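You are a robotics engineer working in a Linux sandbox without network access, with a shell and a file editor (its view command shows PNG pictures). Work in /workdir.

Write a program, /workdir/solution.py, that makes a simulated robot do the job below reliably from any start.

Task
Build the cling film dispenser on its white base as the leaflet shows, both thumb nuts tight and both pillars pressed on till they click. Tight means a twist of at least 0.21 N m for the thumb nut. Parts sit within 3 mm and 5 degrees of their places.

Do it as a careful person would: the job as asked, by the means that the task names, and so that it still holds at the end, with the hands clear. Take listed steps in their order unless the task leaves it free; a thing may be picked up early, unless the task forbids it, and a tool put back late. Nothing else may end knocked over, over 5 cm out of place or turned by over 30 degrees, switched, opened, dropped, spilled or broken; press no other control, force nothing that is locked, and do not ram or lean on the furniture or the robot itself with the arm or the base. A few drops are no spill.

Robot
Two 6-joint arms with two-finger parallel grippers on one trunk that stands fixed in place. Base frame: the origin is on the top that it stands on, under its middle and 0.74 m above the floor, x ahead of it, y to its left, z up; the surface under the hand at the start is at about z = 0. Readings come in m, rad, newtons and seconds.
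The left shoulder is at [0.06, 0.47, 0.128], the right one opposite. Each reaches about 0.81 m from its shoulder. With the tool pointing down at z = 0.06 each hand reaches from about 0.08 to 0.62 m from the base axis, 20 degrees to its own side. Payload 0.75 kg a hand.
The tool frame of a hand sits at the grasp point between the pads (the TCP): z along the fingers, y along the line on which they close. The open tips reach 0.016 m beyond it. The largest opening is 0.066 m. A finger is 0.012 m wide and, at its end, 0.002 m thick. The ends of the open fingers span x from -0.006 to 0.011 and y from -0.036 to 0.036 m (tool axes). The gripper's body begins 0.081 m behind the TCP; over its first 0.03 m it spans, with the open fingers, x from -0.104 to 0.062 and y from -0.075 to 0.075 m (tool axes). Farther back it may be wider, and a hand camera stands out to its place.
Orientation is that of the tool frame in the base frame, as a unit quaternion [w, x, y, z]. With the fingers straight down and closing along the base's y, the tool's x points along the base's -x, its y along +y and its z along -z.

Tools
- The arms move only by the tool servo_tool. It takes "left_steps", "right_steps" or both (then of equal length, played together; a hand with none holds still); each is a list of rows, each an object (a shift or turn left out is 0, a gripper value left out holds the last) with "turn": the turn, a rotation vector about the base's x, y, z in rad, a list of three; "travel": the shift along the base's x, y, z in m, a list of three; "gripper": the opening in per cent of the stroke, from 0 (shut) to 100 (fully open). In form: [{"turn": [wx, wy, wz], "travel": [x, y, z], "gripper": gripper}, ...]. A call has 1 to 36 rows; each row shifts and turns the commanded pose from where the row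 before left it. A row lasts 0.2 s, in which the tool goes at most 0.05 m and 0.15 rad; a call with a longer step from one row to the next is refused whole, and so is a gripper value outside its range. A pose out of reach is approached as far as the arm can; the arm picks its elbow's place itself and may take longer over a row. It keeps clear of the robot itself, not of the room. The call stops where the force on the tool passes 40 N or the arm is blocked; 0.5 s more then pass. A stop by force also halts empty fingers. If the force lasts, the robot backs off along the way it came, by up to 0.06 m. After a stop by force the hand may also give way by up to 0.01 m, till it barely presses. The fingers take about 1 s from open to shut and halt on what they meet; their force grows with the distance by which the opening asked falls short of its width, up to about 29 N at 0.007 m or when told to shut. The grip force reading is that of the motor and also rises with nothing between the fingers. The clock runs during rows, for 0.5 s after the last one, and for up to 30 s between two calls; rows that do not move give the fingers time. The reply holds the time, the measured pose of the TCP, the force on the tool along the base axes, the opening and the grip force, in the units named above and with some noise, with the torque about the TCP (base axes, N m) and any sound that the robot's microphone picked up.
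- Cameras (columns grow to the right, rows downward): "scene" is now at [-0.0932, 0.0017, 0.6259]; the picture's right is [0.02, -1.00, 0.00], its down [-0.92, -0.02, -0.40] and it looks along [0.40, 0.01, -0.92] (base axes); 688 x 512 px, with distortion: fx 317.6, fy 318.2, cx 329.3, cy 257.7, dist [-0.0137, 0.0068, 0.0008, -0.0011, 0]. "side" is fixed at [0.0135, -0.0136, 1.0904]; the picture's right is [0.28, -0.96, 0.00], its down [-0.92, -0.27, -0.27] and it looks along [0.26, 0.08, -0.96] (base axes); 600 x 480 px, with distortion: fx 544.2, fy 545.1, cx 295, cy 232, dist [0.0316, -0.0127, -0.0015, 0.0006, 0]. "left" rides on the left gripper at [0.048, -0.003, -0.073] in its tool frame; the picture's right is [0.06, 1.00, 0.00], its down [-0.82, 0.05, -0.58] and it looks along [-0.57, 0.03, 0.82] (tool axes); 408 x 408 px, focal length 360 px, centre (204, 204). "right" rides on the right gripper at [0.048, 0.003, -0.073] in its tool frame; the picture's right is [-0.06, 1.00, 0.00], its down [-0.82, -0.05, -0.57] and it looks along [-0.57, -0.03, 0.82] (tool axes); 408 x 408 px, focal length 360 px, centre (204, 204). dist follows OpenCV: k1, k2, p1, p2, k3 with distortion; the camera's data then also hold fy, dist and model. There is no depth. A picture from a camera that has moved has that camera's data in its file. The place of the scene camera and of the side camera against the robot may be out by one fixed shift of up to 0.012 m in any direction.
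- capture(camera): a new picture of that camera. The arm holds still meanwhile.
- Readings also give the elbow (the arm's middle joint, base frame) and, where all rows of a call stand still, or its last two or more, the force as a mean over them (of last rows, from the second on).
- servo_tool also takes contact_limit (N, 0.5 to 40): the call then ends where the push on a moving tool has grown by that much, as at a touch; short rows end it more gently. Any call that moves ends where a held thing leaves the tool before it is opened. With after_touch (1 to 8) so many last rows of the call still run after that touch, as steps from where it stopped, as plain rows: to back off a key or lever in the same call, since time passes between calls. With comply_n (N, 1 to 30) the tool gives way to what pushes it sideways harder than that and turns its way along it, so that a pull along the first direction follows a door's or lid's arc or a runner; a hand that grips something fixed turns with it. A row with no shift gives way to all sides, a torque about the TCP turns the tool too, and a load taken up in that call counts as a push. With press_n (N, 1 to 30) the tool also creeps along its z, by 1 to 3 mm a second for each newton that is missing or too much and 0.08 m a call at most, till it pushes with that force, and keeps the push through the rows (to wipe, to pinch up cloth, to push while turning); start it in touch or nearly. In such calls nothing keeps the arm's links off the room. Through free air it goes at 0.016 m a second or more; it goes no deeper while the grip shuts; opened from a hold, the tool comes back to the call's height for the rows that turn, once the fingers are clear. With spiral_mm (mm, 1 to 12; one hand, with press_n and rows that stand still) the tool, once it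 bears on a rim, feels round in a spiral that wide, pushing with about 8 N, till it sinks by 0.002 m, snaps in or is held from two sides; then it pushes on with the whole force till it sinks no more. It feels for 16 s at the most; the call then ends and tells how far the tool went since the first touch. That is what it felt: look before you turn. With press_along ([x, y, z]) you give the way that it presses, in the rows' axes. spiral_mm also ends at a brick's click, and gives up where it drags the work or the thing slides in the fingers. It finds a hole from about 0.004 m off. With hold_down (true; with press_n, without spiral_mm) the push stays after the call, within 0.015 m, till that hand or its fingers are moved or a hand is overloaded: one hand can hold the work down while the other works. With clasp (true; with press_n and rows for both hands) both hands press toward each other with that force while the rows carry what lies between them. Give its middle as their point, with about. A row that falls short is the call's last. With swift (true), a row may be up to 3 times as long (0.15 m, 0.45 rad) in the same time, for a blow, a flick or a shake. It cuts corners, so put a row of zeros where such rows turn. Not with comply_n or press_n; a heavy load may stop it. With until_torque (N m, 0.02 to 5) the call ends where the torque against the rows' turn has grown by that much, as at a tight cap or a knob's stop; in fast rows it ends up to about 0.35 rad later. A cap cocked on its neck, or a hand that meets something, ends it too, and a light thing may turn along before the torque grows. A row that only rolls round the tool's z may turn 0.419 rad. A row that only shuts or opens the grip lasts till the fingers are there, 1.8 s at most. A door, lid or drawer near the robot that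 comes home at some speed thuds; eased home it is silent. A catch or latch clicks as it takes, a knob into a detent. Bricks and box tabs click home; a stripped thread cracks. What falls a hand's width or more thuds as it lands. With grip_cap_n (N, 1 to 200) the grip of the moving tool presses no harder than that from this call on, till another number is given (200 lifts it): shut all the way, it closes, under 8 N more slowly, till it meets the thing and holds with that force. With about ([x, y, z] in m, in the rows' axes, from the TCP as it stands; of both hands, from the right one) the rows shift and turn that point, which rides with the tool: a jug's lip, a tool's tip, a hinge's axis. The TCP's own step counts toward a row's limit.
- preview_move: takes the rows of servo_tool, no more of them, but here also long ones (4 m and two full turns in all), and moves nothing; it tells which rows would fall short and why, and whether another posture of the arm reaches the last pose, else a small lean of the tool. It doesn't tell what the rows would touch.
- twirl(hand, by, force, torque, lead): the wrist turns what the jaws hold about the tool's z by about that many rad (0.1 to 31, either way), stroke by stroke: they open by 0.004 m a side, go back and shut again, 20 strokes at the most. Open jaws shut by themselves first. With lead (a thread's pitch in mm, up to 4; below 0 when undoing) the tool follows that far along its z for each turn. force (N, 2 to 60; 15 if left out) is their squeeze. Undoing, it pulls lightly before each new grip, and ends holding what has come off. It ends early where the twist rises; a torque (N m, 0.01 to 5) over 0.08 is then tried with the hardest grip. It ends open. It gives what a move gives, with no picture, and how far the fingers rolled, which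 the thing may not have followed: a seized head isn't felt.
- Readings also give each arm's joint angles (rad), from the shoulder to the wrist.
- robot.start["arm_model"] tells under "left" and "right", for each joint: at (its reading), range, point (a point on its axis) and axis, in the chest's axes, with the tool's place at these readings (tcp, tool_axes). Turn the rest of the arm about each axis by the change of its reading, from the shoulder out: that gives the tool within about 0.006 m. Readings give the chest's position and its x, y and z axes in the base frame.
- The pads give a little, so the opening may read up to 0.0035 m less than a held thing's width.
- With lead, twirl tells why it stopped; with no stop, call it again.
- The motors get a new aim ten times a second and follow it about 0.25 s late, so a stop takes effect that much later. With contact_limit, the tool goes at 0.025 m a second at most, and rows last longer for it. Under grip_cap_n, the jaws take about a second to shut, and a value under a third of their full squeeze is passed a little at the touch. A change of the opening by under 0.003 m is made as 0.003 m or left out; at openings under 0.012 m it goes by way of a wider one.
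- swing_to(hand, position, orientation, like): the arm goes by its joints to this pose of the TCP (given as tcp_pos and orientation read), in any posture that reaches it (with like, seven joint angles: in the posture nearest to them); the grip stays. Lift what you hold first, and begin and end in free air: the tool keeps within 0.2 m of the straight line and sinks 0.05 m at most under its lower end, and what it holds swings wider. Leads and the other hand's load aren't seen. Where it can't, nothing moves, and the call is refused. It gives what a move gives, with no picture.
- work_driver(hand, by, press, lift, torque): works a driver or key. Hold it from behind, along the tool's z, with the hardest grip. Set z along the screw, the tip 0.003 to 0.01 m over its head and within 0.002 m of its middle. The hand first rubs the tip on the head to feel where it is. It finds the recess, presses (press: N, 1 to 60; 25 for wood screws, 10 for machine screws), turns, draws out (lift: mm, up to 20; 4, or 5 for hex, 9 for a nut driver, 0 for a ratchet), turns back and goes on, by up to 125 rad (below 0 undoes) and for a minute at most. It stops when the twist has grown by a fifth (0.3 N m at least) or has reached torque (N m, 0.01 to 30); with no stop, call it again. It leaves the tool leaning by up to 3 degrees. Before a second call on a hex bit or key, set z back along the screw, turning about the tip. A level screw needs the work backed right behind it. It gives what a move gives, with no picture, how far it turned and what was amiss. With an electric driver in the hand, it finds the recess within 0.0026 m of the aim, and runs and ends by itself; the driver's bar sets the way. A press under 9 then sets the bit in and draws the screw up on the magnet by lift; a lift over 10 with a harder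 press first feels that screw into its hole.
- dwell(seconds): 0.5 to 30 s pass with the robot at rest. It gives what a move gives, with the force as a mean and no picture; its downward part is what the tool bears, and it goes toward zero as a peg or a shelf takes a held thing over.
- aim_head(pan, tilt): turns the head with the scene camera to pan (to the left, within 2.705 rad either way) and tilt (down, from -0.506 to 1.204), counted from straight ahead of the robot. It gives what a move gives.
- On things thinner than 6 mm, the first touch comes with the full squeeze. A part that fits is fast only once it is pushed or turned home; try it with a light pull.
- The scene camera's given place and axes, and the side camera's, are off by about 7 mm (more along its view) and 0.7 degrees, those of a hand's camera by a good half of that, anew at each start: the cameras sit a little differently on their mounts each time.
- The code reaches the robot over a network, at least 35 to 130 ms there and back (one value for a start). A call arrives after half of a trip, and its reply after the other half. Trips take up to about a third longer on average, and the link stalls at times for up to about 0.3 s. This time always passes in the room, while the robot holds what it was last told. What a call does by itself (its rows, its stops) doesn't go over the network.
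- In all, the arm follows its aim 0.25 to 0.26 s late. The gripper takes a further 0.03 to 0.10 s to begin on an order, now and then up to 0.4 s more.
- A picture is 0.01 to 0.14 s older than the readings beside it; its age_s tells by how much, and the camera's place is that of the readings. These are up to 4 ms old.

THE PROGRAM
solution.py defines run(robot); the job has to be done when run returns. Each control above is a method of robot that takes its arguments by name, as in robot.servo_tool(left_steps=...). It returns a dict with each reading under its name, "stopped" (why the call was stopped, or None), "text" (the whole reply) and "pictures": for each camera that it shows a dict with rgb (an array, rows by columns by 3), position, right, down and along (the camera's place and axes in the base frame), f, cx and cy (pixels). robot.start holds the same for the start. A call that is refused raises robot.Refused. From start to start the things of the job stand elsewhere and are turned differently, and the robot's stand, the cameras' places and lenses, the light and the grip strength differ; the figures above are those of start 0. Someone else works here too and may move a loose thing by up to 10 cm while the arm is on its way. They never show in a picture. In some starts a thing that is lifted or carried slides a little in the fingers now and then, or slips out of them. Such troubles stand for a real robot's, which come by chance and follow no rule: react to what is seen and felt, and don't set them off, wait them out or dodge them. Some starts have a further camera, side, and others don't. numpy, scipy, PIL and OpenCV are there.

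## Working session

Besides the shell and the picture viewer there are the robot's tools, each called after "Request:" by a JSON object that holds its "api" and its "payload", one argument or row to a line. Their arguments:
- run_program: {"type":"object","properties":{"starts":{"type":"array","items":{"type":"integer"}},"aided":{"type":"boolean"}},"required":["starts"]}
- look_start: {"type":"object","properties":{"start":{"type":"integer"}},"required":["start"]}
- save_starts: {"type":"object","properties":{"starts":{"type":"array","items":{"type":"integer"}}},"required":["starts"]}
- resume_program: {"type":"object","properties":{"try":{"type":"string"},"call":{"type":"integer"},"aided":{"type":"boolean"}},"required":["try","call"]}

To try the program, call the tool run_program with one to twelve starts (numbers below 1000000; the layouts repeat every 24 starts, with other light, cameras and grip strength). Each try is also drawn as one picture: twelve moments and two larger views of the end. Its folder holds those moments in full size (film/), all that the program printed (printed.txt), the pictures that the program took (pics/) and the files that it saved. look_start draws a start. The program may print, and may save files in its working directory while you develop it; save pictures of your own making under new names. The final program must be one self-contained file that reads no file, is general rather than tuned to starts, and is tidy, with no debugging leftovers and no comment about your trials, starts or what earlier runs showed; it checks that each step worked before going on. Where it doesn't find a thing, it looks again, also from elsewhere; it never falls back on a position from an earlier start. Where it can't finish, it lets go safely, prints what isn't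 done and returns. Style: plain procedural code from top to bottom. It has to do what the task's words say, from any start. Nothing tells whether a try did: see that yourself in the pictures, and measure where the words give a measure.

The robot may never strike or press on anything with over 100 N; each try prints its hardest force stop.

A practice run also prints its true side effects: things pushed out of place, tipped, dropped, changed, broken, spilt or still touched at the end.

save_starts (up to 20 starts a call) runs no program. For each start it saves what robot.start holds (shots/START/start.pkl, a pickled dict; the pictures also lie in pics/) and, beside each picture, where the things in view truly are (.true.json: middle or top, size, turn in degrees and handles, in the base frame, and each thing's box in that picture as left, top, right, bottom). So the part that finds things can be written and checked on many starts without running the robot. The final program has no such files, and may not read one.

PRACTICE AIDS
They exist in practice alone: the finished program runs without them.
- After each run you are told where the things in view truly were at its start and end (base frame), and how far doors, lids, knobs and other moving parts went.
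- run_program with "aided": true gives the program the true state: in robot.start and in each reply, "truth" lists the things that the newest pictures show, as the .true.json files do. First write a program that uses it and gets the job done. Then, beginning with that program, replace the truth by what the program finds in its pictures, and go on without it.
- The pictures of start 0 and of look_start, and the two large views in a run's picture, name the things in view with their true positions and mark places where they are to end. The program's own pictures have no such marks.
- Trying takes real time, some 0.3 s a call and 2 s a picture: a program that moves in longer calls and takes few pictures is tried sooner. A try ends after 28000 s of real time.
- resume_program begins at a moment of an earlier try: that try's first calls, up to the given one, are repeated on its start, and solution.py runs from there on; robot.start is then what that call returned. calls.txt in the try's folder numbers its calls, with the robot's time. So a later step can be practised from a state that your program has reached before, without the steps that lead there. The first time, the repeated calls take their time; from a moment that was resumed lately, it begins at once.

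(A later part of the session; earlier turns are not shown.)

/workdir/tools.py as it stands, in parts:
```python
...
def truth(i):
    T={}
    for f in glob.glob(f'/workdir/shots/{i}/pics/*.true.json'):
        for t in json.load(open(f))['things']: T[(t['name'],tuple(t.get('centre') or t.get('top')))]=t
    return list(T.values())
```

```bash
cd /workdir; cat src/f_hand.py src/g_plan.py
```

```text
# ---------------------------------------------------------------- measuring with the hand cameras

def hand_view(arm):
    """A new picture from the hand, placed by the calibrated arm, with the fingers masked."""
    picture = arm['robot'].capture(camera=arm['side'])['pictures'][arm['side']]
    view = make_view(picture, arm['camera'])
    view['hidden'] = silhouette(view, finger_shape(arm['width']), grow=4)
    view['T'] = tool(arm) @ arm['camera']
    return view


def best_fit(view, shape, guess, sigma, others, span, steps):
    """The best of several fits, each begun a step away from the guess."""
    fits = [fit(view, shape, guess, sigma, others, span, nudged(guess, np.array(step, float))) for step in steps]
    best = max(fits, key=lambda entry: entry[1])
    fit(view, shape, guess, sigma, others, 3, best[0])  # DEV
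    return best


def star(reach, turn=0.0):
    steps = [(0, 0), (reach, 0), (-reach, 0), (0, reach), (0, -reach)][:5 if reach else 1]
    return [(x, y, 0, 0, 0, a) for x, y in steps for a in sorted({0.0, turn, -turn})]


def calibrate(arm, base):
    """Finds the arm's errors that bring all its sightings of the base into agreement."""
    def residuals(errors):
        set_errors(arm, errors)
        return np.concatenate([root @ gap(tool(arm, q) @ arm['camera'] @ seen, base) for q, seen, root in arm['sightings']])

    errors = arm['errors']
    for _ in range(4):
        miss = residuals(errors)
        J = np.array([(residuals(errors + 1e-6 * e) - miss) / 1e-6 for e in np.eye(errors.size)]).T
        misfit = np.sum(miss.reshape(-1, 6) ** 2, axis=1)
        weight = np.repeat(1 / (1 + misfit / (4 * np.median(misfit) + 20)) ** 2, 6)
        errors = errors - np.linalg.solve(J.T @ (J * weight[:, None]) + np.diag(ERROR_SIGMA ** -2),
                                          J.T @ (weight * miss) + errors / ERROR_SIGMA ** 2)
    set_errors(arm, errors)
    return np.sum(residuals(errors).reshape(-1, 6) ** 2, axis=1)


def sight_base(cell, arm, view, others=()):
    """Measures the base in a hand's picture and sharpens that arm's calibration by it."""
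    base, known = cell['base'], len(arm['sightings'])
    steps, span = (star(0.015, 0.07), 30) if known < 2 else (star(0.006), 20) if known < 5 else (star(0), 8)
    doubt = np.array([0.02] * 3 + [0.06] * 3) / (1 if known < 5 else 5)
    T, share, information = best_fit(view, SHAPES['base'], base, doubt, others, span, steps)
    SHOW(view, 'base %.2f' % share)  # DEV
    print('  base', arm['side'], '%.2f' % share, gap(T, base)[:3] * 1000, gap(T, base)[3:] / DEG)  # DEV
    if share < 0.7:
        return False
    noise = np.linalg.inv(4 * information + 1e-3 * np.eye(6)) + np.diag([0.3 * MM] * 3 + [1.5e-3] * 3) ** 2
    arm['sightings'].append((arm['q'], inv(view['T']) @ T, np.linalg.cholesky(np.linalg.inv(noise)).T))
    arm['misfit'] = calibrate(arm, base)
    view['T'] = tool(arm) @ arm['camera']
    return True


def seat_camera(arm):
    """Finds where the camera sits on the hand from how it sees the fingers."""
    view = make_view(arm['robot'].capture(camera=arm['side'])['pictures'][arm['side']], arm['seat'])
    T, share, _ = best_fit(view, finger_shape(arm['width']), np.eye(4), [3 * MM] * 3 + [6e-3] * 3, (), 30, star(4 * MM))
    SHOW(view, 'fingers %.2f' % share)  # DEV
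    if share > 0.7:
        arm['seat'] = pose((-1.1 * MM, 0, 0), rot((0, 2e-3, 0))) @ inv(T) @ arm['seat']
        set_errors(arm, arm['errors'])
    return share > 0.7


def learn_arm(cell, arm):
    """Looks at the base from several sides till the arm's errors are known."""
    sign = np.sign(arm['points'][1][1])
    vantages = [(0.03, 0.09, 0.30, -50, 0), (-0.06, 0.08, 0.22, -130, 8), (0.05, 0.12, 0.20, -80, -8),
                (-0.06, 0.06, 0.21, 0, 10), (0.04, 0.12, 0.21, 50, 0), (-0.07, 0.03, 0.19, -40, -12),
                (0.05, 0.13, 0.18, 5, 12), (-0.05, 0.1, 0.26, -90, 0), (0.0, 0.1, 0.26, 20, 0)]
    seated = False
    for x, y, distance, yaw, lean in vantages:
        T = pointing((0, 0, 0), sign * yaw * DEG, (0, lean * DEG, 0))
        camera = T @ arm['seat']
        T[:3, 3] = apply(cell['base'], (x, sign * y, 0)) - camera[:3, 2] * distance - camera[:3, 3]
        T[2, 3] = max(T[2, 3], 0.11)
        T[:2, 3] = aloft(arm, T, True)[:2, 3]
        path = line(arm, arm['q'], T, 0.18, solve(arm, T)) if arm['sightings'] else None
        if (follow(arm, path) if path else travel(arm, T, FULL_OPENING)):
            seated = seated or seat_camera(arm)
            if seated and sight_base(cell, arm, hand_view(arm)) and np.sum(arm['misfit'] < 40) >= 7:
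                break
    print(arm['side'], 'errors', arm['errors'] * 1000, 'misfit', arm.get('misfit'))  # DEV
    return len(arm['sightings']) >= 5 and park(arm)


def measure(view, kind, guess, sigma, others, steps):
    """The best fit of a thing, its share and its covariance; a nut's ribs are tried in several places."""
    shapes = [moved(SHAPES[kind], flat(0, 0, 0, turn * DEG)) for turn in range(0, 45 if kind == 'nut' else 1, 9)]
    fits = [best_fit(view, shape, guess, sigma, others, 16, steps) for shape in shapes]
    T, share, information = max(fits, key=lambda entry: entry[1])
    fit(view, shapes[int(np.argmax([f[1] for f in fits]))], guess, sigma, others, 3, T)  # DEV
    return T, share, np.linalg.inv(information + np.linalg.inv(sigma))


def around(cell, thing):
    return solids(other for other in cell['things'] if other is not thing)


def locate(cell, arm, thing, along, across):
    """Measures a resting thing whose place is in doubt by so much; false if it is not there."""
    view, T = hand_view(arm), thing['T']
    axes = np.kron(np.eye(2), flat(0, 0, 0, yaw_of(T))[:3, :3])
    sigma = axes @ np.diag([along, across, 1.2 * MM, 0.007, 0.007, 0.05 if thing['kind'] == 'nut' else 15 * across]) ** 2 @ axes.T
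    steps = [axes @ (x * along, y * across, 0, 0, 0, 0) for x, y, *_ in star(1) + [(2, 0), (-2, 0)]]
    found, share, spread = measure(view, thing['kind'], T, sigma, around(cell, thing), steps)
    SHOW(view, 'locate %s %.2f' % (thing['kind'], share))  # DEV
    print('  locate', thing['kind'], '%.2f' % share, gap(found, T)[:3] * 1000, gap(found, T)[3:] / DEG, 'sd', np.diag(spread)[:3] ** .5 * 1000)  # DEV
    if share < 0.55 or np.diag(spread)[:2].max() > (2.5 * MM) ** 2:
        return False
    thing['T'] = found
    return True


def measure_held(arm, view, others=()):
    """Measures how the thing lies in the fingers; false if it can't be made out."""
    thing, here = arm['held'], tool(arm)
    guess = here @ arm['grasp']
    lever = np.kron(np.eye(2), here[:3, :3])
    lever[:3, 3:] = np.cross(here[:3, :3].T, guess[:3, 3] - here[:3, 3]).T
    firm, loose = [lever @ np.diag([shift * MM, 0.6 * MM, shift * MM, 0.7 * DEG, turn * DEG, 1.0 * DEG]) ** 2 @ lever.T
                   for shift, turn in ((0.7, 0.7), (4, 5))]
    slides = ((0, 0, 0), (5, 0, 0), (-5, 0, 0), (0, 6, 0), (0, 0, 7), (0, 0, -7))
    steps = [lever @ (x * MM, 0, z * MM, 0, turn * DEG, 0) for x, z, turn in slides]
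    T, share, _ = measure(view, thing['kind'], guess, firm, others, steps[:1])
    SHOW(view, 'held %s %.2f' % (thing['kind'], share))  # DEV
    slid, slid_share, _ = measure(view, thing['kind'], guess, loose, others, steps)
    g, h = np.linalg.solve(lever, gap(T, guess)), np.linalg.solve(lever, gap(slid, guess))  # DEV
    print('  held', thing['kind'], '%.2f' % share, g[:3] * 1000, g[3:] / DEG, 'loose %.2f' % slid_share, h[:3] * 1000, h[3:] / DEG, 'w %.1f' % (arm['width'] * 1000))  # DEV
    if slid_share > share + 0.1 or (slid_share > share - 0.02 and norm(gap(slid, T)[:3]) > 3 * MM):
        T, share = slid, slid_share
        SHOW(view, 'slid %s %.2f' % (thing['kind'], share))  # DEV
        print('SLID')  # DEV
    if share < 0.45:
        return False
    arm['grasp'], thing['T'] = inv(here) @ T, T
    return True


def in_place(T, seat):
    miss = gap(T, seat)
    return norm(miss[:2]) < 2.6 * MM and abs(miss[2]) < 4.2 * MM and norm(miss[3:]) < 2.5 * DEG


def seated(cell, arm, thing, seat):
    """Looks at a thing that has been let go, from two heights if need be; true if it sits in its seat."""
    sigma = np.diag([2 * MM, 2 * MM, 3 * MM, 2 * DEG, 2 * DEG, 2 * DEG]) ** 2
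    steps = star(3 * MM) + [(0, 0, 7 * MM, *(seat[:3, 1] * tilt * DEG)) for tilt in (-5, 0, 5)] + [(0, 0, 13 * MM, 0, 0, 0)]
    thing['seen'] = False
    for distance in (0.0, 0.05):
        if distance:
            move(arm, nudged(tool(arm), np.r_[-distance * tool(arm)[:3, 2] + (0, 0, 0.01), np.zeros(3)]))
        view = hand_view(arm)
        T, share, spread = measure(view, thing['kind'], seat, sigma, around(cell, thing), steps)
        SHOW(view, 'seated %s %.2f' % (thing['kind'], share))  # DEV
        print('  seated', thing['kind'], '%.2f' % share, gap(T, seat)[:3] * 1000, gap(T, seat)[3:] / DEG, 'sd', np.diag(spread) ** .5 * 1000)  # DEV
        if share > 0.5:
            thing['T'], thing['seen'] = T, True
            if in_place(T, seat):
                return True
    return False


# ---------------------------------------------------------------- choosing grips

LYING = ('rod', 'roller', 'film')
# In mm: the thickness between the pads, and the way down from the first touch of the seat.
THICKNESS = {'bracket': 6, 'nut': 29, 'pillar': 20, 'ring': 26, 'rod': 13, 'roller': 24, 'film': 60}
ENTRY = {'bracket': 21.2, 'nut': 15.2, 'pillar': 13.7, 'ring': 13, 'rod': 17.5, 'roller': 28, 'film': 10}
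# Where the pads meet each thing (mm), and the leans of the hand (degrees) that leave it in the camera's view.
PAD_POINTS = {'bracket': [(0, 0, 66)], 'nut': [(0, 0, 15)], 'pillar': [(0, 0, 30)], 'ring': [(-64, 0, 5), (64, 0, 5)],
              'rod': [(0, 0, 0), (-25, 0, 0)], 'roller': [(0, 0, 0)], 'film': [(0, 0, -2)]}
LEANS = {'bracket': (0, -10, 10, -20, 20, -28, 28), 'nut': (0, -12, 12, -24, 24), 'pillar': (0, -12, 12, -24, 24),
         'ring': (-8, 8, -16, 16, -24, 24), 'rod': (0, -10, -20, -28), 'roller': (0, -10, -20, -28), 'film': (0, -10, -20, -28)}
PADS, POLE_DISTANCE = pose((0, 0, 6 * MM)), 0.11


def grips(kind):
    """Ways to hold a thing: the tool's pose in the thing's frame, and a cost for holding it off its middle."""
    return [(pointing(np.array(point) * MM, yaw, (0, lean * DEG, 0)) @ inv(PADS), 3.0 * number)
            for number, point in enumerate(PAD_POINTS[kind])
            for yaw in ((0, np.pi) if kind == 'bracket' else (0,)) for lean in LEANS[kind]]


def symmetries(kind):
    """Turns that leave a thing looking the same."""
    if kind in LYING:
        return [flat(0, 0, 0, yaw) @ pose(axes=rot((roll * DEG, 0, 0))) for yaw in (0, np.pi) for roll in (0, -10, 10, -20, 20)]
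    return [flat(0, 0, 0, yaw * DEG) for yaw in range(0, 360, {'bracket': 360, 'ring': 180}.get(kind, 15))]


def upright(thing):
    """The thing's pose with any turn about a lying thing's own axis taken out."""
    T = thing['T']
    if thing['kind'] in LYING:
        return flat(*T[:3, 3], yaw_of(T)) @ pose(axes=rot((0, -np.arcsin(T[2, 0]), 0)))
    return T


def hand_points(opening):
    """Points on the fingers, the camera and the gripper's body, in the tool's frame."""
    points = []
    for finger in finger_shape(opening):
        tip, root = finger['points'][:4], finger['points'][[6, 7, 4, 5]]
        points += [tip + share * (root - tip) for share in np.linspace(0, 1, 13)]
        points += [(tip + share * (root - tip)).mean(0)[None] for share in np.linspace(0, 1, 13)]
    points.append(np.array(block(np.linspace(-104, 62, 15), np.linspace(-75, 75, 13), (-78, -125))) * MM)
    points.append(np.array(block((30, 48, 66), (-22, -7, 7, 22), (-58,))) * MM)
    points.append(np.array(block((-24, 0, 24), np.linspace(-opening / MM / 2 - 28, opening / MM / 2 + 28, 9), (-60,))) * MM)
    return np.vstack(points)


def clearance(points, obstacles):
    least = 3 * points[:, 2].min()
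    low, high = points.min(0) - 0.02, points.max(0) + 0.02
    for piece in obstacles:
        if piece['planes'] is not None and (piece['points'].max(0) > low).all() and (piece['points'].min(0) < high).all():
            least = min(least, (points @ piece['planes'][:, :3].T + piece['planes'][:, 3]).max(1).min())
    return least


def awkwardness(arm, T, points, obstacles):
    """How bad a pose is for the tool that comes down on it; infinite if it won't do."""
    wrist = wrist_offset(arm, raised(T, 0.035))
    stretch, links = norm(wrist), arm['points'][1][:2] + np.linspace(0, 1, 20)[:, None] * wrist[:2]
    q = solve(arm, T) if stretch < 0.592 and np.linalg.norm(links, axis=1).min() > POLE_DISTANCE else None
    if q is None or abs(q[5]) > 2.85:
        return np.inf
    room = min(clearance(apply(raised(T, height), points), obstacles) for height in (0, 0.02, 0.06))
    if room < 0.5 * MM:
        return np.inf
    tilt = np.arccos(min(1.0, -T[2, 2]))
    column = np.linalg.norm(apply(T, points)[:, :2] - links[0], axis=1).min()
    return ((tilt / 0.3) ** 2 + (max(0.0, stretch - 0.55) / 0.02) ** 2 + 0.15 * q[5] ** 2
            + 6 * max(0.0, 1 - room / 0.012) ** 2 + (max(0.0, 0.12 - column) / 0.018) ** 2)


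def open_for(kind, spare):
    return min(FULL_OPENING, (THICKNESS[kind] + 2 * spare) * MM)


def best_turn(arm, kind, T, grip, spare, obstacles):
    """The best of a thing's equal poses for this grip, and its cost."""
    points = hand_points(open_for(kind, spare))
    options = [(awkwardness(arm, T @ turn @ grip, points, obstacles), T @ turn) for turn in symmetries(kind)]
    return min(options, key=lambda entry: entry[0])


def plan_carry(cell, arm, thing, goal):
    """The easiest way for this arm to take a thing to the goal."""
    kind, obstacles = thing['kind'], around(cell, thing)
    plan = {'cost': np.inf}
    for grip, cost in grips(kind):
        putting, end = best_turn(arm, kind, goal, grip, 2.5, obstacles)
        if cost + putting < plan['cost']:
            taking, start = best_turn(arm, kind, upright(thing), grip, 6, obstacles)
            if cost + putting + taking < plan['cost']:
                plan = {'cost': cost + putting + taking, 'arm': arm, 'thing': thing, 'grip': grip, 'start': start, 'end': end}
    return plan


def relay_spot(cell, kind):
    """A free place on the base that both arms reach."""
    middle = -cell['base'][1, 3]
    if kind == 'bracket':
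        return cell['base'] @ flat(0.02, np.clip(middle, -0.09, 0.035))
    return cell['base'] @ flat(-0.1, np.clip(middle, -0.035, 0.035) if abs(middle) < 0.07 else np.sign(middle) * 0.105)


def choose(cell, kind, seat):
    """The next carry: into the seat, or to the relay spot if no one arm does that well; None if there is none."""
    loose = [thing for thing in cell['things'] if thing['kind'] == kind and not thing.get('built')]
    begun = [thing for thing in loose if thing.get('seen')]

    def best(goal):
        plans = [plan_carry(cell, arm, thing, goal) for arm in cell['arms'].values() for thing in begun or loose]
        return min(plans, key=lambda plan: plan['cost'], default={'cost': np.inf})

    plan = best(seat)
    if plan['cost'] > (np.inf if begun else 9) or plan['cost'] == np.inf:
        relay = best(relay_spot(cell, kind)) if kind in ('bracket', 'nut', 'pillar') else plan
        if relay['cost'] + 5 < plan['cost']:
            plan = dict(relay, relay=True)
    return plan if plan['cost'] < np.inf else None
```

```bash
cd /workdir; cat src/h_work.py src/i_main.py; cat show.py tools.py
```

```text
# ---------------------------------------------------------------- taking and putting

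def holding(arm):
    return arm['held'] is not None and -5.5 < arm['width'] / MM - THICKNESS[arm['held']['kind']] < 3


def rise(arm, height):
    """Goes straight up that far, or as far as the arm reaches."""
    for share in (1, 0.8, 0.6, 0.4):
        goal = raised(tool(arm), share * height)
        if norm(wrist_offset(arm, goal)) < 0.598:
            return move(arm, goal, 0.05)
    return False


def let_go(arm, spare=2.5):
    """Slackens the arm and opens the fingers a little."""
    thing, here = arm['held'], tool(arm)
    play(arm, [aim_for(arm, arm['q'], 0)] * 2)
    set_fingers(arm, open_for(thing['kind'], spare))
    thing['T'], arm['held'] = here @ arm['grasp'], None


def withdraw(arm):
    rise(arm, 0.06)
    set_fingers(arm, FULL_OPENING)


def hover(arm, T):
    """Brings the open hand over this pose, or as near to there as it reaches."""
    above = raised(T, 0.05)
    wrist = wrist_offset(arm, above)
    above[:2, 3] -= 1.2 * wrist[:2] * max(0.0, 1 - 0.59 / norm(wrist))
    return travel(arm, above, FULL_OPENING)


def approach(cell, arm, thing, grip):
    """Measures the thing from right above its grip; a lying thing is first seen from nearer its end."""
    along = across = 8 * MM
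    if thing['kind'] in LYING:
        if not hover(arm, upright(thing) @ pointing((0.03, 0, 0.05))) or not locate(cell, arm, thing, along, across):
            return False
        along, across = 0.5 * MM, 3 * MM
    for _ in range(3):
        before = thing['T'] @ grip
        if not hover(arm, before) or not locate(cell, arm, thing, along, across):
            return False
        if norm(gap(thing['T'] @ grip, before)[:3]) < 4 * MM:
            break
        along, across = min(along, 3 * MM), 3 * MM
    return True


def take(cell, arm, thing, grip):
    """Finds the thing under the hand, grips it and lifts it; false if it isn't held then."""
    if not approach(cell, arm, thing, grip):
        return False
    kind, goal = thing['kind'], thing['T'] @ grip
    top = max(piece['points'][:, 2].max() for piece in solids([thing]))
    move(arm, raised(goal, min(0.035, top + 0.021 - goal[2, 3])), opening=open_for(kind, 6))
    settle(arm, raised(goal, tool(arm)[2, 3] - goal[2, 3]), (0.7 if kind == 'film' else 1.2) * MM, 5 * MM, 1.2 * DEG, tries=4)
    if not move(arm, goal, 0.035, learn=0.3) or not settle(arm, goal, 0.8 * MM, 1.5 * MM, 1.0 * DEG):
        return False
    set_fingers(arm, (THICKNESS[kind] - 4.5) * MM if kind == 'film' else 0)
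    slip = gap(inv(tool(arm)) @ goal @ PADS, PADS) * (1, 0, 1, 0, 1, 0)
    arm['held'], arm['grasp'] = thing, nudged(PADS, slip) @ inv(grip @ PADS)
    print('  gripped', kind, 'w %.1f' % (arm['width'] * 1000), gap(tool(arm), goal)[:3] * 1000, gap(tool(arm), goal)[3:] / DEG)  # DEV
    if not holding(arm):
        let_go(arm, 6)
        return False
    return rise(arm, 0.045) and holding(arm)


def lower(arm, goal, entry):
    """Feeds the held thing down in short stages; gives how far above its seat it came to rest."""
    height = entry + 4 * MM
    while height > -3 * MM:
        height = max(height - 9 * MM, -3 * MM)
        moved_on = move(arm, raised(goal, height), 0.016, learn=0)
        above = tool(arm)[2, 3] - goal[2, 3]
        print('   lower %.1f' % (height * 1000), gap(tool(arm), goal)[:3] * 1000, gap(tool(arm), goal)[3:] / DEG)  # DEV
        if not moved_on or above > height + 4.5 * MM:
            break
    return above


def put(cell, arm, seat, entry, slack):
    """Lines the held thing up over its seat and lowers it; true once it has come down to within the slack."""
    thing = arm['held']
    for attempt in range(6):
        for _ in range(3):
            before = seat @ inv(arm['grasp'])
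            if not travel(arm, raised(before, entry + 10 * MM)) or not holding(arm):
                return False
            view = hand_view(arm)
            measure_held(arm, view)
            sight_base(cell, arm, view, solids(other for other in cell['things'] if other['kind'] != 'base'))
            if norm(gap(seat @ inv(arm['grasp']), before) / (1, 1, 2, 10, 10, 10)) < 3 * MM:
                break
        offset = 1.1 * MM * (attempt > 1) * np.array([np.cos(attempt * np.pi / 2), np.sin(attempt * np.pi / 2), 0])
        goal = pose(offset) @ seat @ inv(arm['grasp'])
        settle(arm, raised(goal, entry + 4 * MM), height=2 * MM, point=arm['grasp'][:3, 3])
        if lower(arm, goal, entry) < slack and holding(arm):
            measure_held(arm, hand_view(arm), around(cell, thing))
            miss = gap(tool(arm) @ arm['grasp'], seat)
            print('  at bottom', miss[:3] * 1000, miss[3:] / DEG)  # DEV
            if miss[2] < slack + 2 * MM and norm(miss[3:5]) < 3.5 * DEG:
                return True
        move(arm, raised(goal, entry + 10 * MM), 0.03)
    return False


# ---------------------------------------------------------------- fastening

NUT_GRIP, NUT_OPENING, STROKE, FULL_TWIST, LEAST_TWIST = 27.5 * MM, 35 * MM, 0.55, 0.42, 0.3


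def clicked(arm):
    return any(word in arm['heard'] for word in ('snap', 'click'))


def press(arm):
    """Pushes the held pillar straight down, harder step by step, till it clicks."""
    start = tool(arm)
    for _ in range(12):
        if clicked(arm):
            break
        aim = nudged(arm['aim'], np.r_[0.7 * gap(start, tool(arm))[:2], -3 * MM, 0, 0, 0])
        pushed = play(arm, [aim] * 2)
        print('   press', gap(tool(arm), start)[:3] * 1000, arm['reply'][arm['side'] + '_wrist_force'])  # DEV
        if not pushed:
            break
    return clicked(arm)


def roll_wrist(arm, q, start, end, **options):
    """Turns the last joint alone, from one angle to another."""
    way = np.eye(6)[5] * np.sign(end - start)
    angles = np.linspace(start, end, int(abs(end - start) / 0.13) + 2)[1:]
    return play(arm, [aim_for(arm, np.r_[q[:5], angle], way) for angle in angles], **options)


def load_nut(arm, q, last):
    """Turns on in small steps, as far as the stroke goes; true once the wrist has felt the full twist."""
    angle, twists, step = arm['q'][5], [], 0.03 * arm['hand']
    while (last - angle) / step > -4:
        roll_wrist(arm, q, angle, angle + step)
        angle += step
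        twists.append(arm['reply'][arm['side'] + '_moment'][2])
        print('   load %.3f' % (angle - arm['q'][5]), arm['reply'][arm['side'] + '_moment'], arm['width'])  # DEV
        if twists[-1] > FULL_TWIST or sum(twist > LEAST_TWIST for twist in twists) > 6:
            return True
    return False


def tighten(cell, seat):
    """Screws the nut on this stud down stroke by stroke, with the arm of that side; true once it is tight."""
    sign = np.sign((inv(cell['base']) @ seat)[1, 3])
    arm = cell['arms']['left' if sign > 0 else 'right']
    middle = pointing(seat[:3, 3] + (0, 0, NUT_GRIP), yaw_of(cell['base']) - sign * np.pi / 2)
    if norm(gap(middle, tool(arm))[:2]) > 3 * MM or tool(arm)[2, 2] > -0.995:
        travel(arm, raised(middle, 0.03), NUT_OPENING + 6 * MM)
        settle(arm, raised(middle, 0.03), 1.0 * MM, 5 * MM, 1.0 * DEG)
    q = solve(arm, middle)
    if q is None or not move(arm, middle, 0.035, learn=0.3):
        return False
    first, last = q[5] - STROKE * arm['hand'], q[5] + STROKE * arm['hand']
    for stroke in range(50):
        path = [np.r_[arm['q'][:5], angle] for angle in np.linspace(arm['q'][5], first, 9)]
        follow(arm, path, NUT_OPENING, wait=True)
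        settle(arm, tool(arm, np.r_[q[:5], arm['q'][5]]), 0.8 * MM, 2 * MM, 1.0 * DEG, tries=4)
        set_fingers(arm, 0)
        if abs(arm['width'] / MM + 1 - THICKNESS['nut']) > 4:
            break
        here = arm['q']
        free = roll_wrist(arm, here, here[5], last, until_torque=0.12)
        print('   stroke', stroke, free, gap(tool(arm), middle)[:3] * 1000, '%.3f' % (last - arm['q'][5]), arm['reply'][arm['side'] + '_moment'], arm['width'])  # DEV
        if (not free or arm['reply'][arm['side'] + '_moment'][2] > 0.15) and load_nut(arm, here, last):
            play(arm, [aim_for(arm, arm['q'], 0)] * 2)
            set_fingers(arm, NUT_OPENING)
            move(arm, middle, learn=0)
            return True
    set_fingers(arm, NUT_OPENING)
    return False


# ---------------------------------------------------------------- the job

def job_steps():
    """The leaflet's steps in their order: name, kind of part, and its seat on the base."""
    def seat(x, y, z=0.0, yaw=0):
        return flat(x * MM, y * MM, z * MM, yaw * DEG)

    sides, ends = (('left', 1), ('right', -1)), (('far', 1), ('near', -1))
    steps = [(name + ' side bracket', 'bracket', seat(STUD[0], s * (WALL_Y + 3), 0, 90 - 90 * s)) for name, s in sides]
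    steps += [(name + ' thumb nut', 'nut', seat(STUD[0], s * STUD[1], 6)) for name, s in sides]
    steps += [(name + ' pillar', 'pillar', seat(PEG[0], s * PEG[1])) for name, s in sides]
    steps += [('cup ring', 'ring', seat(PEG[0], 0, 45, 90))]
    for kind in ('roller', 'rod'):
        steps += [(name + ' ' + kind, kind, seat(STUD[0] + s * SLOTS[kind], 0, 67, 90)) for name, s in ends]
    return steps + [('film roll', 'film', seat(STUD[0], 0, 103.3, 90))]


def set_up(cell):
    """Moves the hands out of the view, finds the base and the things, and calibrates both arms."""
    robot = cell['robot']
    for arm in cell['arms'].values():
        swing(arm, pointing((0.3, arm['points'][1][1], 0.25)))
    for glance in GLANCES:
        picture = scene_picture(cell, glance)
        found = find_base(picture)
        if found:
            break
    else:
        return False
    cell['base'], cell['scene_error'], cell['balance'] = found
    leaflet = find_leaflet(scene_view(cell, picture), cell['base'])
    cell['things'] = [{'kind': 'robot', 'T': np.eye(4)}, {'kind': 'base', 'T': cell['base']}, {'kind': 'leaflet', 'T': leaflet}]
    survey(cell, COUNTS)
    return all(learn_arm(cell, arm) for arm in cell['arms'].values())


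def set_down(cell, arm, place):
    """Frees a hand: what it still holds goes back to that place."""
    thing = arm['held']
    if holding(arm):
        put(cell, arm, place, ENTRY[thing['kind']] * MM, 30 * MM)
    let_go(arm)
    thing['seen'] = False


def carry(cell, plan):
    """Takes the thing and lowers it at the plan's end, still held; false if that failed."""
    arm, thing = plan['arm'], plan['thing']
    kind, thing['T'], thing['seen'] = thing['kind'], plan['start'], False
    print('carry', arm['side'], kind, 'cost %.1f' % plan['cost'], 'relay' * ('relay' in plan), 'lean', (plan['grip'][0, 2] / DEG).round(), 'q', solve(arm, thing['T'] @ plan['grip']), solve(arm, plan['end'] @ plan['grip']), len(CALLS))  # DEV
    entry, slack = (0, 2) if 'relay' in plan else (ENTRY[kind], {'nut': 11, 'pillar': 5}.get(kind, 2))
    taken = take(cell, arm, thing, plan['grip'])
    place, arm['heard'] = thing['T'], ''
    if taken and put(cell, arm, plan['end'], entry * MM, slack * MM):
        return True
    print('CARRY FAILED', 'taken' * taken, 'holding' * holding(arm), len(CALLS))  # DEV
    if arm['held']:
        set_down(cell, arm, place)
    return False


def build(cell, kind, seat):
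    """Gets one part into its seat, fastens it and checks it; tries again where that fails."""
    for _ in range(8):
        survey(cell, [kind])
        plan = choose(cell, kind, seat)
        if plan is None:
            print('NO PLAN')  # DEV
            continue
        arm, thing = plan['arm'], plan['thing']
        lowered = carry(cell, plan)
        fast = lowered and 'relay' not in plan and (kind != 'pillar' or press(arm))
        if lowered:
            let_go(arm)
            thing['seen'] = True
        if fast and kind == 'nut':
            turner = cell['arms']['left' if (inv(cell['base']) @ seat)[1, 3] > 0 else 'right']
            if turner is not arm:
                withdraw(arm)
                park(arm)
            arm, fast = turner, tighten(cell, seat)
        withdraw(arm)
        thing['built'] = fast and seated(cell, arm, thing, plan['end'])
        park(arm)
        if thing['built']:
            thing['T'] = seat
            return True
        print('NOT BUILT', 'relay' * ('relay' in plan), len(CALLS))  # DEV
        if fast and kind in ('nut', 'pillar'):
            break
    return False


def run(robot):
    robot = Spy(robot)  # DEV
    np.set_printoptions(linewidth=200, suppress=True, precision=2)  # DEV
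    cell = {'robot': robot, 'arms': {side: make_arm(robot, side) for side in ('left', 'right')},
            'head': robot.start['head pan, tilt'], 'glance': GLANCES[0]}
    steps = job_steps()
    try:
        ready = set_up(cell)
        while ready and steps and build(cell, steps[0][1], cell['base'] @ steps[0][2]):
            print('Done:', steps.pop(0)[0])
    except robot.Refused as refusal:
        print('A move was refused:', refusal)
    except Exception: print(traceback.format_exc())  # DEV
    print('Not done: ' + ', '.join(step[0] for step in steps) if steps else 'The dispenser is built.')
    dump(cell)  # DEV
from tools import *
V=load('a_geom','c_vision')
ims=[];lab=[]
for spec in sys.argv[2:]:
    run,tags,rng=(spec.split('/')+['0:12'])[:3]
    C,L,I,cell=pickle.load(open(glob.glob(f'runs/{run.replace("_","_start")}/log.pkl')[0],'rb'))
    sel=[x for x in I if any(a in x[1] for a in tags.split(','))]
    a,b=map(int,rng.split(':')); sel=sel[a:b]
    ims+=[cv2.resize(draw(V,x[2],1),(408,408)) for x in sel]; lab+=[f'{run} {x[0]} {x[1]}' for x in sel]
sheet(ims,'v/a.png',cols=min(4,len(ims)),scale=float(sys.argv[1]),labels=lab)
import sys,pickle,cv2,numpy as np; sys.path.insert(0,'/workdir/src')
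from PIL import Image
def caps(run):
    L=pickle.load(open(f'/workdir/runs/{run}/log.pkl','rb')); out=[]; last=L[0][2]
    for name,kw,r,x in L[1:]:
        if name=='capture': out.append(dict(cam=kw['camera'],pic=r['pictures'][kw['camera']],tag=x['tag'],r=last,truth=r.get('truth'),cmd=x['cmd']))
        elif 'left_tcp_pos' in r: last=r
    return L,out
def sheet(ims,path,cols=4,scale=1,labels=None):
    h,w=ims[0].shape[:2]; h=int(h*scale); w=int(w*scale)
    W=np.zeros((h*((len(ims)+cols-1)//cols),w*cols,3),np.uint8)
    for j,im in enumerate(ims):
        im=cv2.resize(np.ascontiguousarray(im),(w,h),interpolation=cv2.INTER_CUBIC if scale>=1 else cv2.INTER_AREA)
        cv2.putText(im,str(j if labels is None else labels[j]),(4,16),0,.55,(255,255,0),1)
        W[h*(j//cols):h*(j//cols+1),w*(j%cols):w*(j%cols+1)]=im
    Image.fromarray(W).save(path)
def load(*names,g=None):
    g={} if g is None else g
    for n in names: exec(compile(open(f'/workdir/src/{n}.py').read(),n,'exec'),g)
    return g
def draw(V,view,scale=2,crop=None,last=None):
    im=cv2.resize(np.clip(view['rgb'],0,255).astype(np.uint8),None,fx=scale,fy=scale,interpolation=cv2.INTER_CUBIC)
    cs,_=cv2.findContours(cv2.resize(view['hidden'],None,fx=scale,fy=scale,interpolation=0),cv2.RETR_LIST,cv2.CHAIN_APPROX_NONE)
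    cv2.drawContours(im,cs,-1,(255,0,255),1)
    for L in (last or ([view['last']] if 'last' in view else [])):
        points, normals, colours, edges, clear, miss, T=L
        px=V['project'](view,V['apply'](T,points))
        for p,c,m in zip(px,clear,miss):
            col=(0,255,255) if (c>.3 and abs(m)<1.3) else (255,0,0)
            cv2.circle(im,tuple(int(round(v*8)) for v in ((p+.5)*scale-.5)),8,col,-1,cv2.LINE_AA,3)
    return im
def darkmask(rgb):
    m=(cv2.GaussianBlur(rgb,(0,0),1).max(-1)<62).astype(np.uint8)
    return m
import json,glob
def truth(i):
    T={}
    for f in glob.glob(f'/workdir/shots/{i}/pics/*.true.json'):
        for t in json.load(open(f))['things']: T[(t['name'],tuple(t.get('centre') or t.get('top')))]=t
    return list(T.values())
```

View /workdir/start0/pics/000_scene.png

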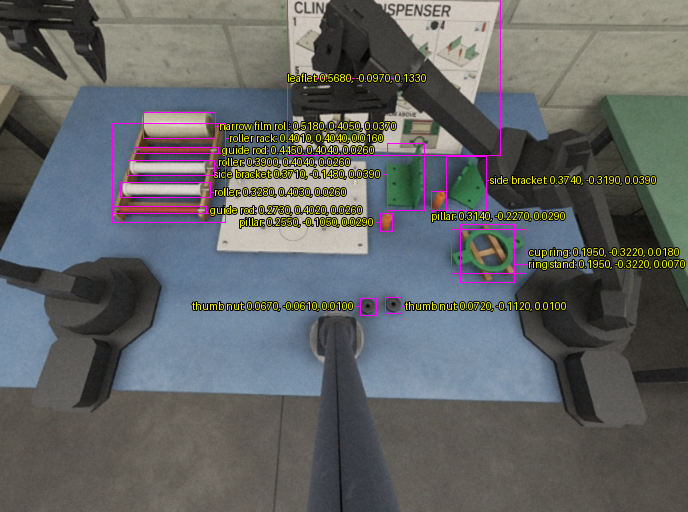

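```bash
cd /workdir; ls runs | tail -12; ls runs/013_start5; ls shots | tr '\n' ' '; for s in 1 2 3 4 5 6 7 8; do echo "== $s"; grep -E "CARRY FAILED|NOT BUILT|STOPPED|NO PLAN|Not done|built\.|Trace" runs/013_start$s/printed.txt | cut -c1-200; grep -c SLID runs/013_start$s/printed.txt; done; python -c "
from tools import *
for t in truth(0): print(t)
"
```

```text
010_start0
011_start1
012_start0
012_start1
013_start1
013_start2
013_start3
013_start4
013_start5
013_start6
013_start7
013_start8
calls.txt
film
film.png
log.pkl
pics
printed.txt
solution.py
0 1 10 11 12 13 14 15 16 17 18 19 2 20 21 22 23 3 4 5 6 7 8 9 == 1
NOT BUILT relay 103
STOPPED stopped in row 4 (left hand): the torque grew by the amount asked; the commanded pose is now the measured one
STOPPED stopped in row 5 (right hand): the torque grew by the amount asked; the commanded pose is now the measured one
The dispenser is built.
3
== 2
NOT BUILT relay 66
STOPPED stopped in row 5 (left hand): the torque grew by the amount asked; the commanded pose is now the measured one
STOPPED stopped in row 5 (right hand): the torque grew by the amount asked; the commanded pose is now the measured one
The dispenser is built.
8
== 3
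NOT BUILT relay 64
NOT BUILT relay 145
STOPPED stopped in row 7 (left hand): the torque grew by the amount asked; the commanded pose is now the measured one
NOT BUILT  329
Not done: left thumb nut, right thumb nut, left pillar, right pillar, cup ring, far roller, near roller, far rod, near rod, film roll
2
== 4
NOT BUILT relay 57
NOT BUILT relay 167
STOPPED stopped in row 6 (left hand): the torque grew by the amount asked; the commanded pose is now the measured one
NOT BUILT  359
Not done: left thumb nut, right thumb nut, left pillar, right pillar, cup ring, far roller, near roller, far rod, near rod, film roll
9
== 5
CARRY FAILED   40
NOT BUILT relay 43
NOT BUILT relay 63
STOPPED stopped in row 8 (right hand): the held thing left the tool; the commanded pose is now the measured one
CARRY FAILED   110
NOT BUILT  115
NOT BUILT relay 163
STOPPED stopped in row 8 (left hand): the torque grew by the amount asked; the commanded pose is now the measured one
STOPPED stopped in row 9 (right hand): the torque grew by the amount asked; the commanded pose is now the measured one
The dispenser is built.
10
== 6
STOPPED stopped in row 9 (left hand): the torque grew by the amount asked; the commanded pose is now the measured one
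STOPPED stopped in row 4 (right hand): the torque grew by the amount asked; the commanded pose is now the measured one
The dispenser is built.
0
== 7
NOT BUILT relay 57
NOT BUILT relay 141
CARRY FAILED   144
NOT BUILT  147
NOT BUILT relay 167
STOPPED stopped in row 7 (left hand): the torque grew by the amount asked; the commanded pose is now the measured one
NO PLAN
NO PLAN
NO PLAN
NO PLAN
NO PLAN
NO PLAN
NO PLAN
NO PLAN
Not done: right thumb nut, left pillar, right pillar, cup ring, far roller, near roller, far rod, near rod, film roll
4
== 8
NOT BUILT relay 56
CARRY FAILED   116
NOT BUILT  120
NOT BUILT relay 144
STOPPED stopped in row 6 (left hand): the torque grew by the amount asked; the commanded pose is now the measured one
CARRY FAILED   334
NOT BUILT  338
CARRY FAILED   342
NOT BUILT  346
CARRY FAILED   350
NOT BUILT  354
CARRY FAILED   358
NOT BUILT  362
CARRY FAILED   366
NOT BUILT  370
CARRY FAILED   374
NOT BUILT  378
CARRY FAILED   382
NOT BUILT  386
CARRY FAILED   390
NOT BUILT  394
Not done: right thumb nut, left pillar, right pillar, cup ring, far roller, near roller, far rod, near rod, film roll
2
{'name': 'side bracket', 'centre': [0.371, -0.148, 0.039], 'size': [0.066, 0.132, 0.078], 'yaw': 87.0, 'tilt': 0, 'foot_top_z': [0.0, 0.078]}
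{'name': 'side bracket', 'centre': [0.374, -0.319, 0.039], 'size': [0.066, 0.132, 0.078], 'yaw': -124.0, 'tilt': 0, 'foot_top_z': [0.0, 0.078]}
{'name': 'cup ring', 'centre': [0.195, -0.322, 0.018], 'size': [0.162, 0.101, 0.008], 'yaw': -72.0, 'tilt': 0, 'foot_top_z': [0.014, 0.022]}
{'name': 'roller', 'centre': [0.328, 0.403, 0.026], 'size': [0.208, 0.034, 0.034], 'yaw': -89.0, 'tilt': 11, 'foot_top_z': [0.006, 0.046]}
{'name': 'guide rod', 'centre': [0.273, 0.402, 0.026], 'size': [0.208, 0.013, 0.013], 'yaw': -89.0, 'tilt': 10, 'foot_top_z': [0.018, 0.034]}
{'name': 'roller', 'centre': [0.39, 0.404, 0.026], 'size': [0.208, 0.034, 0.034], 'yaw': -89.0, 'tilt': 11, 'foot_top_z': [0.006, 0.046], 'box': [20, 0, 281, 42]}
{'name': 'guide rod', 'centre': [0.445, 0.404, 0.026], 'size': [0.208, 0.013, 0.013], 'yaw': -89.0, 'tilt': 10, 'foot_top_z': [0.018, 0.034], 'box': [38, 76, 272, 95]}
{'name': 'narrow film roll', 'centre': [0.518, 0.405, 0.037], 'size': [0.16, 0.06, 0.06], 'yaw': -89.0, 'tilt': 0, 'foot_top_z': [0.006, 0.067], 'box': [71, 130, 242, 193]}
{'name': 'thumb nut', 'centre': [0.067, -0.061, 0.01], 'size': [0.03, 0.03, 0.019], 'yaw': -98.0, 'tilt': 0, 'foot_top_z': [0.0, 0.019]}
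{'name': 'pillar', 'centre': [0.255, -0.105, 0.029], 'size': [0.02, 0.02, 0.058], 'yaw': -73.0, 'tilt': 0, 'foot_top_z': [0.0, 0.058]}
{'name': 'thumb nut', 'centre': [0.072, -0.112, 0.01], 'size': [0.03, 0.03, 0.019], 'yaw': -83.0, 'tilt': 0, 'foot_top_z': [0.0, 0.019]}
{'name': 'pillar', 'centre': [0.314, -0.227, 0.029], 'size': [0.02, 0.02, 0.058], 'yaw': -95.0, 'tilt': 0, 'foot_top_z': [0.0, 0.058]}
{'name': 'roller rack', 'centre': [0.401, 0.404, 0.016], 'size': [0.2, 0.287, 0.032], 'yaw': -89.0, 'tilt': 0, 'foot_top_z': [0.0, 0.032], 'box': [20, 0, 279, 173]}
{'name': 'leaflet', 'centre': [0.568, -0.097, 0.133], 'size': [0.42, 0.193, 0.265], 'yaw': -91.0, 'tilt': 0, 'foot_top_z': [0.0, 0.265]}
{'name': 'ring stand', 'centre': [0.195, -0.322, 0.007], 'size': [0.064, 0.12, 0.014], 'yaw': -72.0, 'tilt': 0, 'foot_top_z': [0.0, 0.014]}
```

```bash
cd /workdir; grep -vE "stroke|load|  base |lower" runs/013_start5/printed.txt | cut -c1-190 | head -70
```

```text
survey rin(260,-367,97) bra(430,-332,157) bra(355,-237,6) pil(246,-205,0) pil(245,-151,0) nut(161,-172,0) nut(179,-229,-1) rod(458,403,101) rod(290,366,101) fil(528,426,102) rol(343,379,101)
left errors [ -1.96  12.97  -0.43  -1.62   8.06 -10.77  -2.25  -3.01   2.74   9.12  -7.57  -0.24   0.38  -0.32   3.99   1.28  -0.4 ] misfit [ 5.18  1.78  9.93  0.98  8.26 10.18  0.79]
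right errors [-10.68  16.36  -0.29  -0.52   2.86   0.13   1.38   4.45 -42.66  10.68  10.63  -0.05  -0.33  -0.54  -3.03   0.15   0.38] misfit [ 6.69  4.97  6.44  2.   19.83  1.66  0.7 ]
survey rin(260,-367,97) bra(430,-332,157) bra(355,-237,6) pil(246,-205,0) pil(246,-151,0) nut(161,-172,0) nut(179,-229,-1) rod(458,403,100) rod(290,366,101) fil(528,425,102) rol(343,379,101)
carry right bracket cost 0.5 relay lean 0.0 q [0.62 0.17 1.88 0.04 1.07 0.48] [1.03 0.66 1.05 0.04 1.41 1.03] 38
  locate bracket 0.03 [1.93 1.66 0.06] [ 0.01 -0.01  6.46] sd [0.77 0.56 1.18]
CARRY FAILED   40
NOT BUILT relay 43
survey rin(260,-367,97) bra(430,-332,157) bra(395,-191,10) pil(246,-205,0) pil(246,-151,0) nut(161,-172,0) nut(179,-229,-1) rod(458,403,101) rod(290,366,101) fil(528,426,102) rol(343,379,101
carry right bracket cost 0.5 relay lean 0.0 q [0.65 0.34 1.62 0.04 1.16 0.46] [1.03 0.66 1.05 0.04 1.41 1.03] 44
  locate bracket 0.98 [ 1.29 -0.05 -1.19] [-0.05  0.04  0.21] sd [0.24 0.19 0.61]
  gripped bracket w 5.5 [ 0.03 -0.36  1.12] [ 0.45 -0.54  0.04]
  held bracket 0.93 [-0.34 -0.12  0.69] [-0.01  0.19 -0.  ] loose 0.96 [-0.67 -0.13  0.83] [-0.05  0.33 -0.  ] w 5.5
  held bracket 0.89 [-0.26 -0.    0.1 ] [0.02 0.14 0.04] loose 0.90 [-0.43 -0.01  0.24] [-0.02  0.12  0.04] w 5.5
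  at bottom [ 0.82  1.22 -1.3 ] [ 0.2   0.1  -0.16]
NOT BUILT relay 63
survey rin(260,-367,97) bra(430,-332,157) pil(246,-205,0) pil(246,-151,0) nut(161,-172,0) nut(179,-229,-1) rod(458,403,101) rod(290,366,101) fil(528,426,102) rol(343,379,101) rol(404,392,101
carry left bracket cost 1.5  lean 10.0 q [ 1.12  0.69  1.03 -0.17  1.34  1.15] [ 0.89  0.3   1.67 -0.16  1.06  0.96] 64
  locate bracket 0.71 [ 1.08  0.36 -1.16] [ 0.11 -0.    0.07] sd [0.33 0.18 0.53]
  gripped bracket w 5.5 [ 1.09  0.06 -0.77] [-0.72 -0.4  -0.21]
  held bracket 0.37 [ 0.12  0.24 -0.26] [-0.55  0.14 -0.19] loose 0.88 [1.35 1.06 4.65] [-1.54 -1.3   0.76] w 5.5
SLID
  held bracket 0.88 [0.   0.06 0.15] [ 0.05  0.   -0.07] loose 0.84 [-0.78  0.04  0.53] [-0.08  0.43 -0.32] w 5.5
  held bracket 0.88 [-0.   -1.26 -0.56] [-1.4   0.08 -0.28] loose 0.88 [-0.41 -0.34 -5.28] [ 0.44  0.77 -0.86] w 5.5
SLID
  held bracket 0.87 [-0.05  0.08  0.17] [0.08 0.06 0.01] loose 0.86 [-0.32  0.03  0.28] [ 0.01  0.24 -0.05] w 5.5
  held bracket 0.87 [-0.24 -0.16 -0.08] [ 0.09 -0.34  0.06] loose 0.87 [-0.3  -0.13 -0.31] [ 0.17 -0.33  0.02] w 5.5
  at bottom [ 1.7  -0.07 -2.57] [ 0.06 -0.36 -0.3 ]
  seated bracket 0.95 [ 1.35 -0.54 -2.51] [0.18 0.14 0.11] sd [0.3  0.08 0.37 1.43 7.97 1.68]
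Done: left side bracket
survey rin(260,-367,97) bra(430,-332,157) pil(246,-205,0) pil(246,-151,0) nut(161,-172,0) nut(179,-229,-1) rod(458,403,100) rod(290,366,101) fil(528,426,102) rol(343,379,101) rol(404,392,101
carry right bracket cost 0.2  lean 0.0 q [0.31 0.24 1.78 0.04 1.1  0.68] [0.94 0.63 1.11 0.04 1.38 0.94] 99
  locate bracket 0.97 [ 1.06  0.93 -0.73] [0.27 0.14 0.14] sd [0.18 0.16 0.44]
  gripped bracket w 5.5 [-0.41 -0.41 -1.74] [ 0.33 -0.44 -0.  ]
   >> 109 servo_tool ['stopped in row 8 (right hand): the held thing left the tool; the commanded pose is now the measured one']
STOPPED stopped in row 8 (right hand): the held thing left the tool; the commanded pose is now the measured one
CARRY FAILED   110
NOT BUILT  115
survey rin(260,-367,97) bra(428,-328,159) pil(246,-205,0) pil(246,-151,0) nut(161,-172,0) nut(179,-229,-1) rod(458,403,100) rod(290,366,101) fil(528,426,102) rol(343,379,101) rol(404,392,101
carry right bracket cost 0.2  lean 0.0 q [0.32 0.24 1.78 0.04 1.1  0.67] [0.94 0.63 1.11 0.04 1.38 0.94] 116
  locate bracket 0.96 [ 0.89  0.33 -1.69] [-0.06  0.23  0.  ] sd [0.17 0.11 0.34]
  gripped bracket w 5.5 [0.68 0.44 1.47] [ 0.05 -0.24  0.07]
  held bracket 0.91 [-0.05 -0.09  0.5 ] [ 0.26  0.16 -0.04] loose 0.91 [-0.37 -0.1   0.59] [ 0.27  0.33 -0.01] w 5.5
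  held bracket 0.93 [ 0.3   0.05 -0.31] [0.1  0.34 0.03] loose 0.93 [ 0.7   0.06 -0.49] [0.05 0.28 0.01] w 5.5
  at bottom [-0.9  -0.25 -1.34] [0.07 0.34 0.12]
  seated bracket 0.97 [-0.48 -0.1  -1.61] [ 0.08 -0.43  0.15] sd [0.3  0.11 0.46 1.65 7.94 1.52]
Done: right side bracket
survey rin(260,-367,97) pil(246,-205,0) pil(246,-151,0) nut(161,-172,0) nut(179,-229,-1) rod(458,403,100) rod(290,366,101) fil(528,426,102) rol(343,379,101) rol(404,392,101)
carry right nut cost 2.0 relay lean 0.0 q [ 1.05 -0.05  2.39  0.04  0.79  0.02] [ 1.27  0.62  1.31  0.04  1.2  -0.04] 137
  locate nut 0.83 [ 1.37 -0.81  1.7 ] [ 0.06 -0.02 -1.06] sd [0.16 0.24 0.57]
  gripped nut w 27.6 [-0.22  0.52 -0.18] [0.31 0.41 0.22]
  held nut 0.78 [ 0.07 -0.13  0.68] [ 0.18 -0.27  0.01] loose 0.90 [ 0.13 -0.08  1.02] [ 0.17 -2.5  -0.22] w 27.6
SLID
  held nut 0.89 [-0.02 -0.02 -0.02] [ 0.09 -0.12 -0.1 ] loose 0.89 [-0.   -0.02 -0.02] [ 0.08 -0.27 -0.1 ] w 27.6
  held nut 0.85 [ 0.04 -0.02 -0.04] [ 0.08 -0.02 -0.09] loose 0.83 [ 0.06 -0.02 -0.07] [ 0.08  0.02 -0.08] w 27.6
  at bottom [-0.65  0.18  0.74] [ 0.18 -0.02  0.15]
NOT BUILT relay 163
survey rin(260,-367,97) pil(246,-205,0) pil(246,-151,0) nut(161,-172,0) rod(458,403,100) rod(290,366,101) fil(528,426,102) rol(343,379,101) rol(404,392,101)
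carry left nut cost 3.7  lean 0.0 q [ 1.26  0.54  1.46 -0.01  1.14 -0.04] [ 0.75  0.34  1.77 -0.01  1.03 -0.55] 164
  locate nut 0.95 [-0.22  0.8   0.44] [-0.12 -0.08 -0.23] sd [0.13 0.22 0.48]
  gripped nut w 27.6 [-0.31  0.46  0.51] [-0.14 -0.21  0.08]
  held nut 0.67 [ 0.38 -0.19  0.7 ] [ 0.33 -0.45 -0.06] loose 0.77 [-0.26 -0.02  1.99] [-0.09 -2.53 -0.36] w 27.6
SLID
  held nut 0.81 [ 0.01 -0.01 -0.04] [-0.07  0.04 -0.48] loose 0.81 [ 0.01 -0.01 -0.06] [-0.08  0.08 -0.49] w 27.6
  held nut 0.79 [ 0.05 -0.06  0.11] [-0.12 -0.39 -0.15] loose 0.86 [ 0.62 -0.04 -0.21] [ 0.02 -2.35 -0.35] w 27.6
  at bottom [0.29 0.08 7.2 ] [-0.63 -0.44  0.04]
   >> 318 servo_tool ['stopped in row 8 (left hand): the torque grew by the amount asked; the commanded pose is now the measured one']
STOPPED stopped in row 8 (left hand): the torque grew by the amount asked; the commanded pose is now the measured one
  seated nut 0.71 [-0.13  0.25  1.85] [-0.11  0.2   0.64] sd [ 0.38  0.44  1.57 26.01 22.48 27.72]
Done: left thumb nut
```

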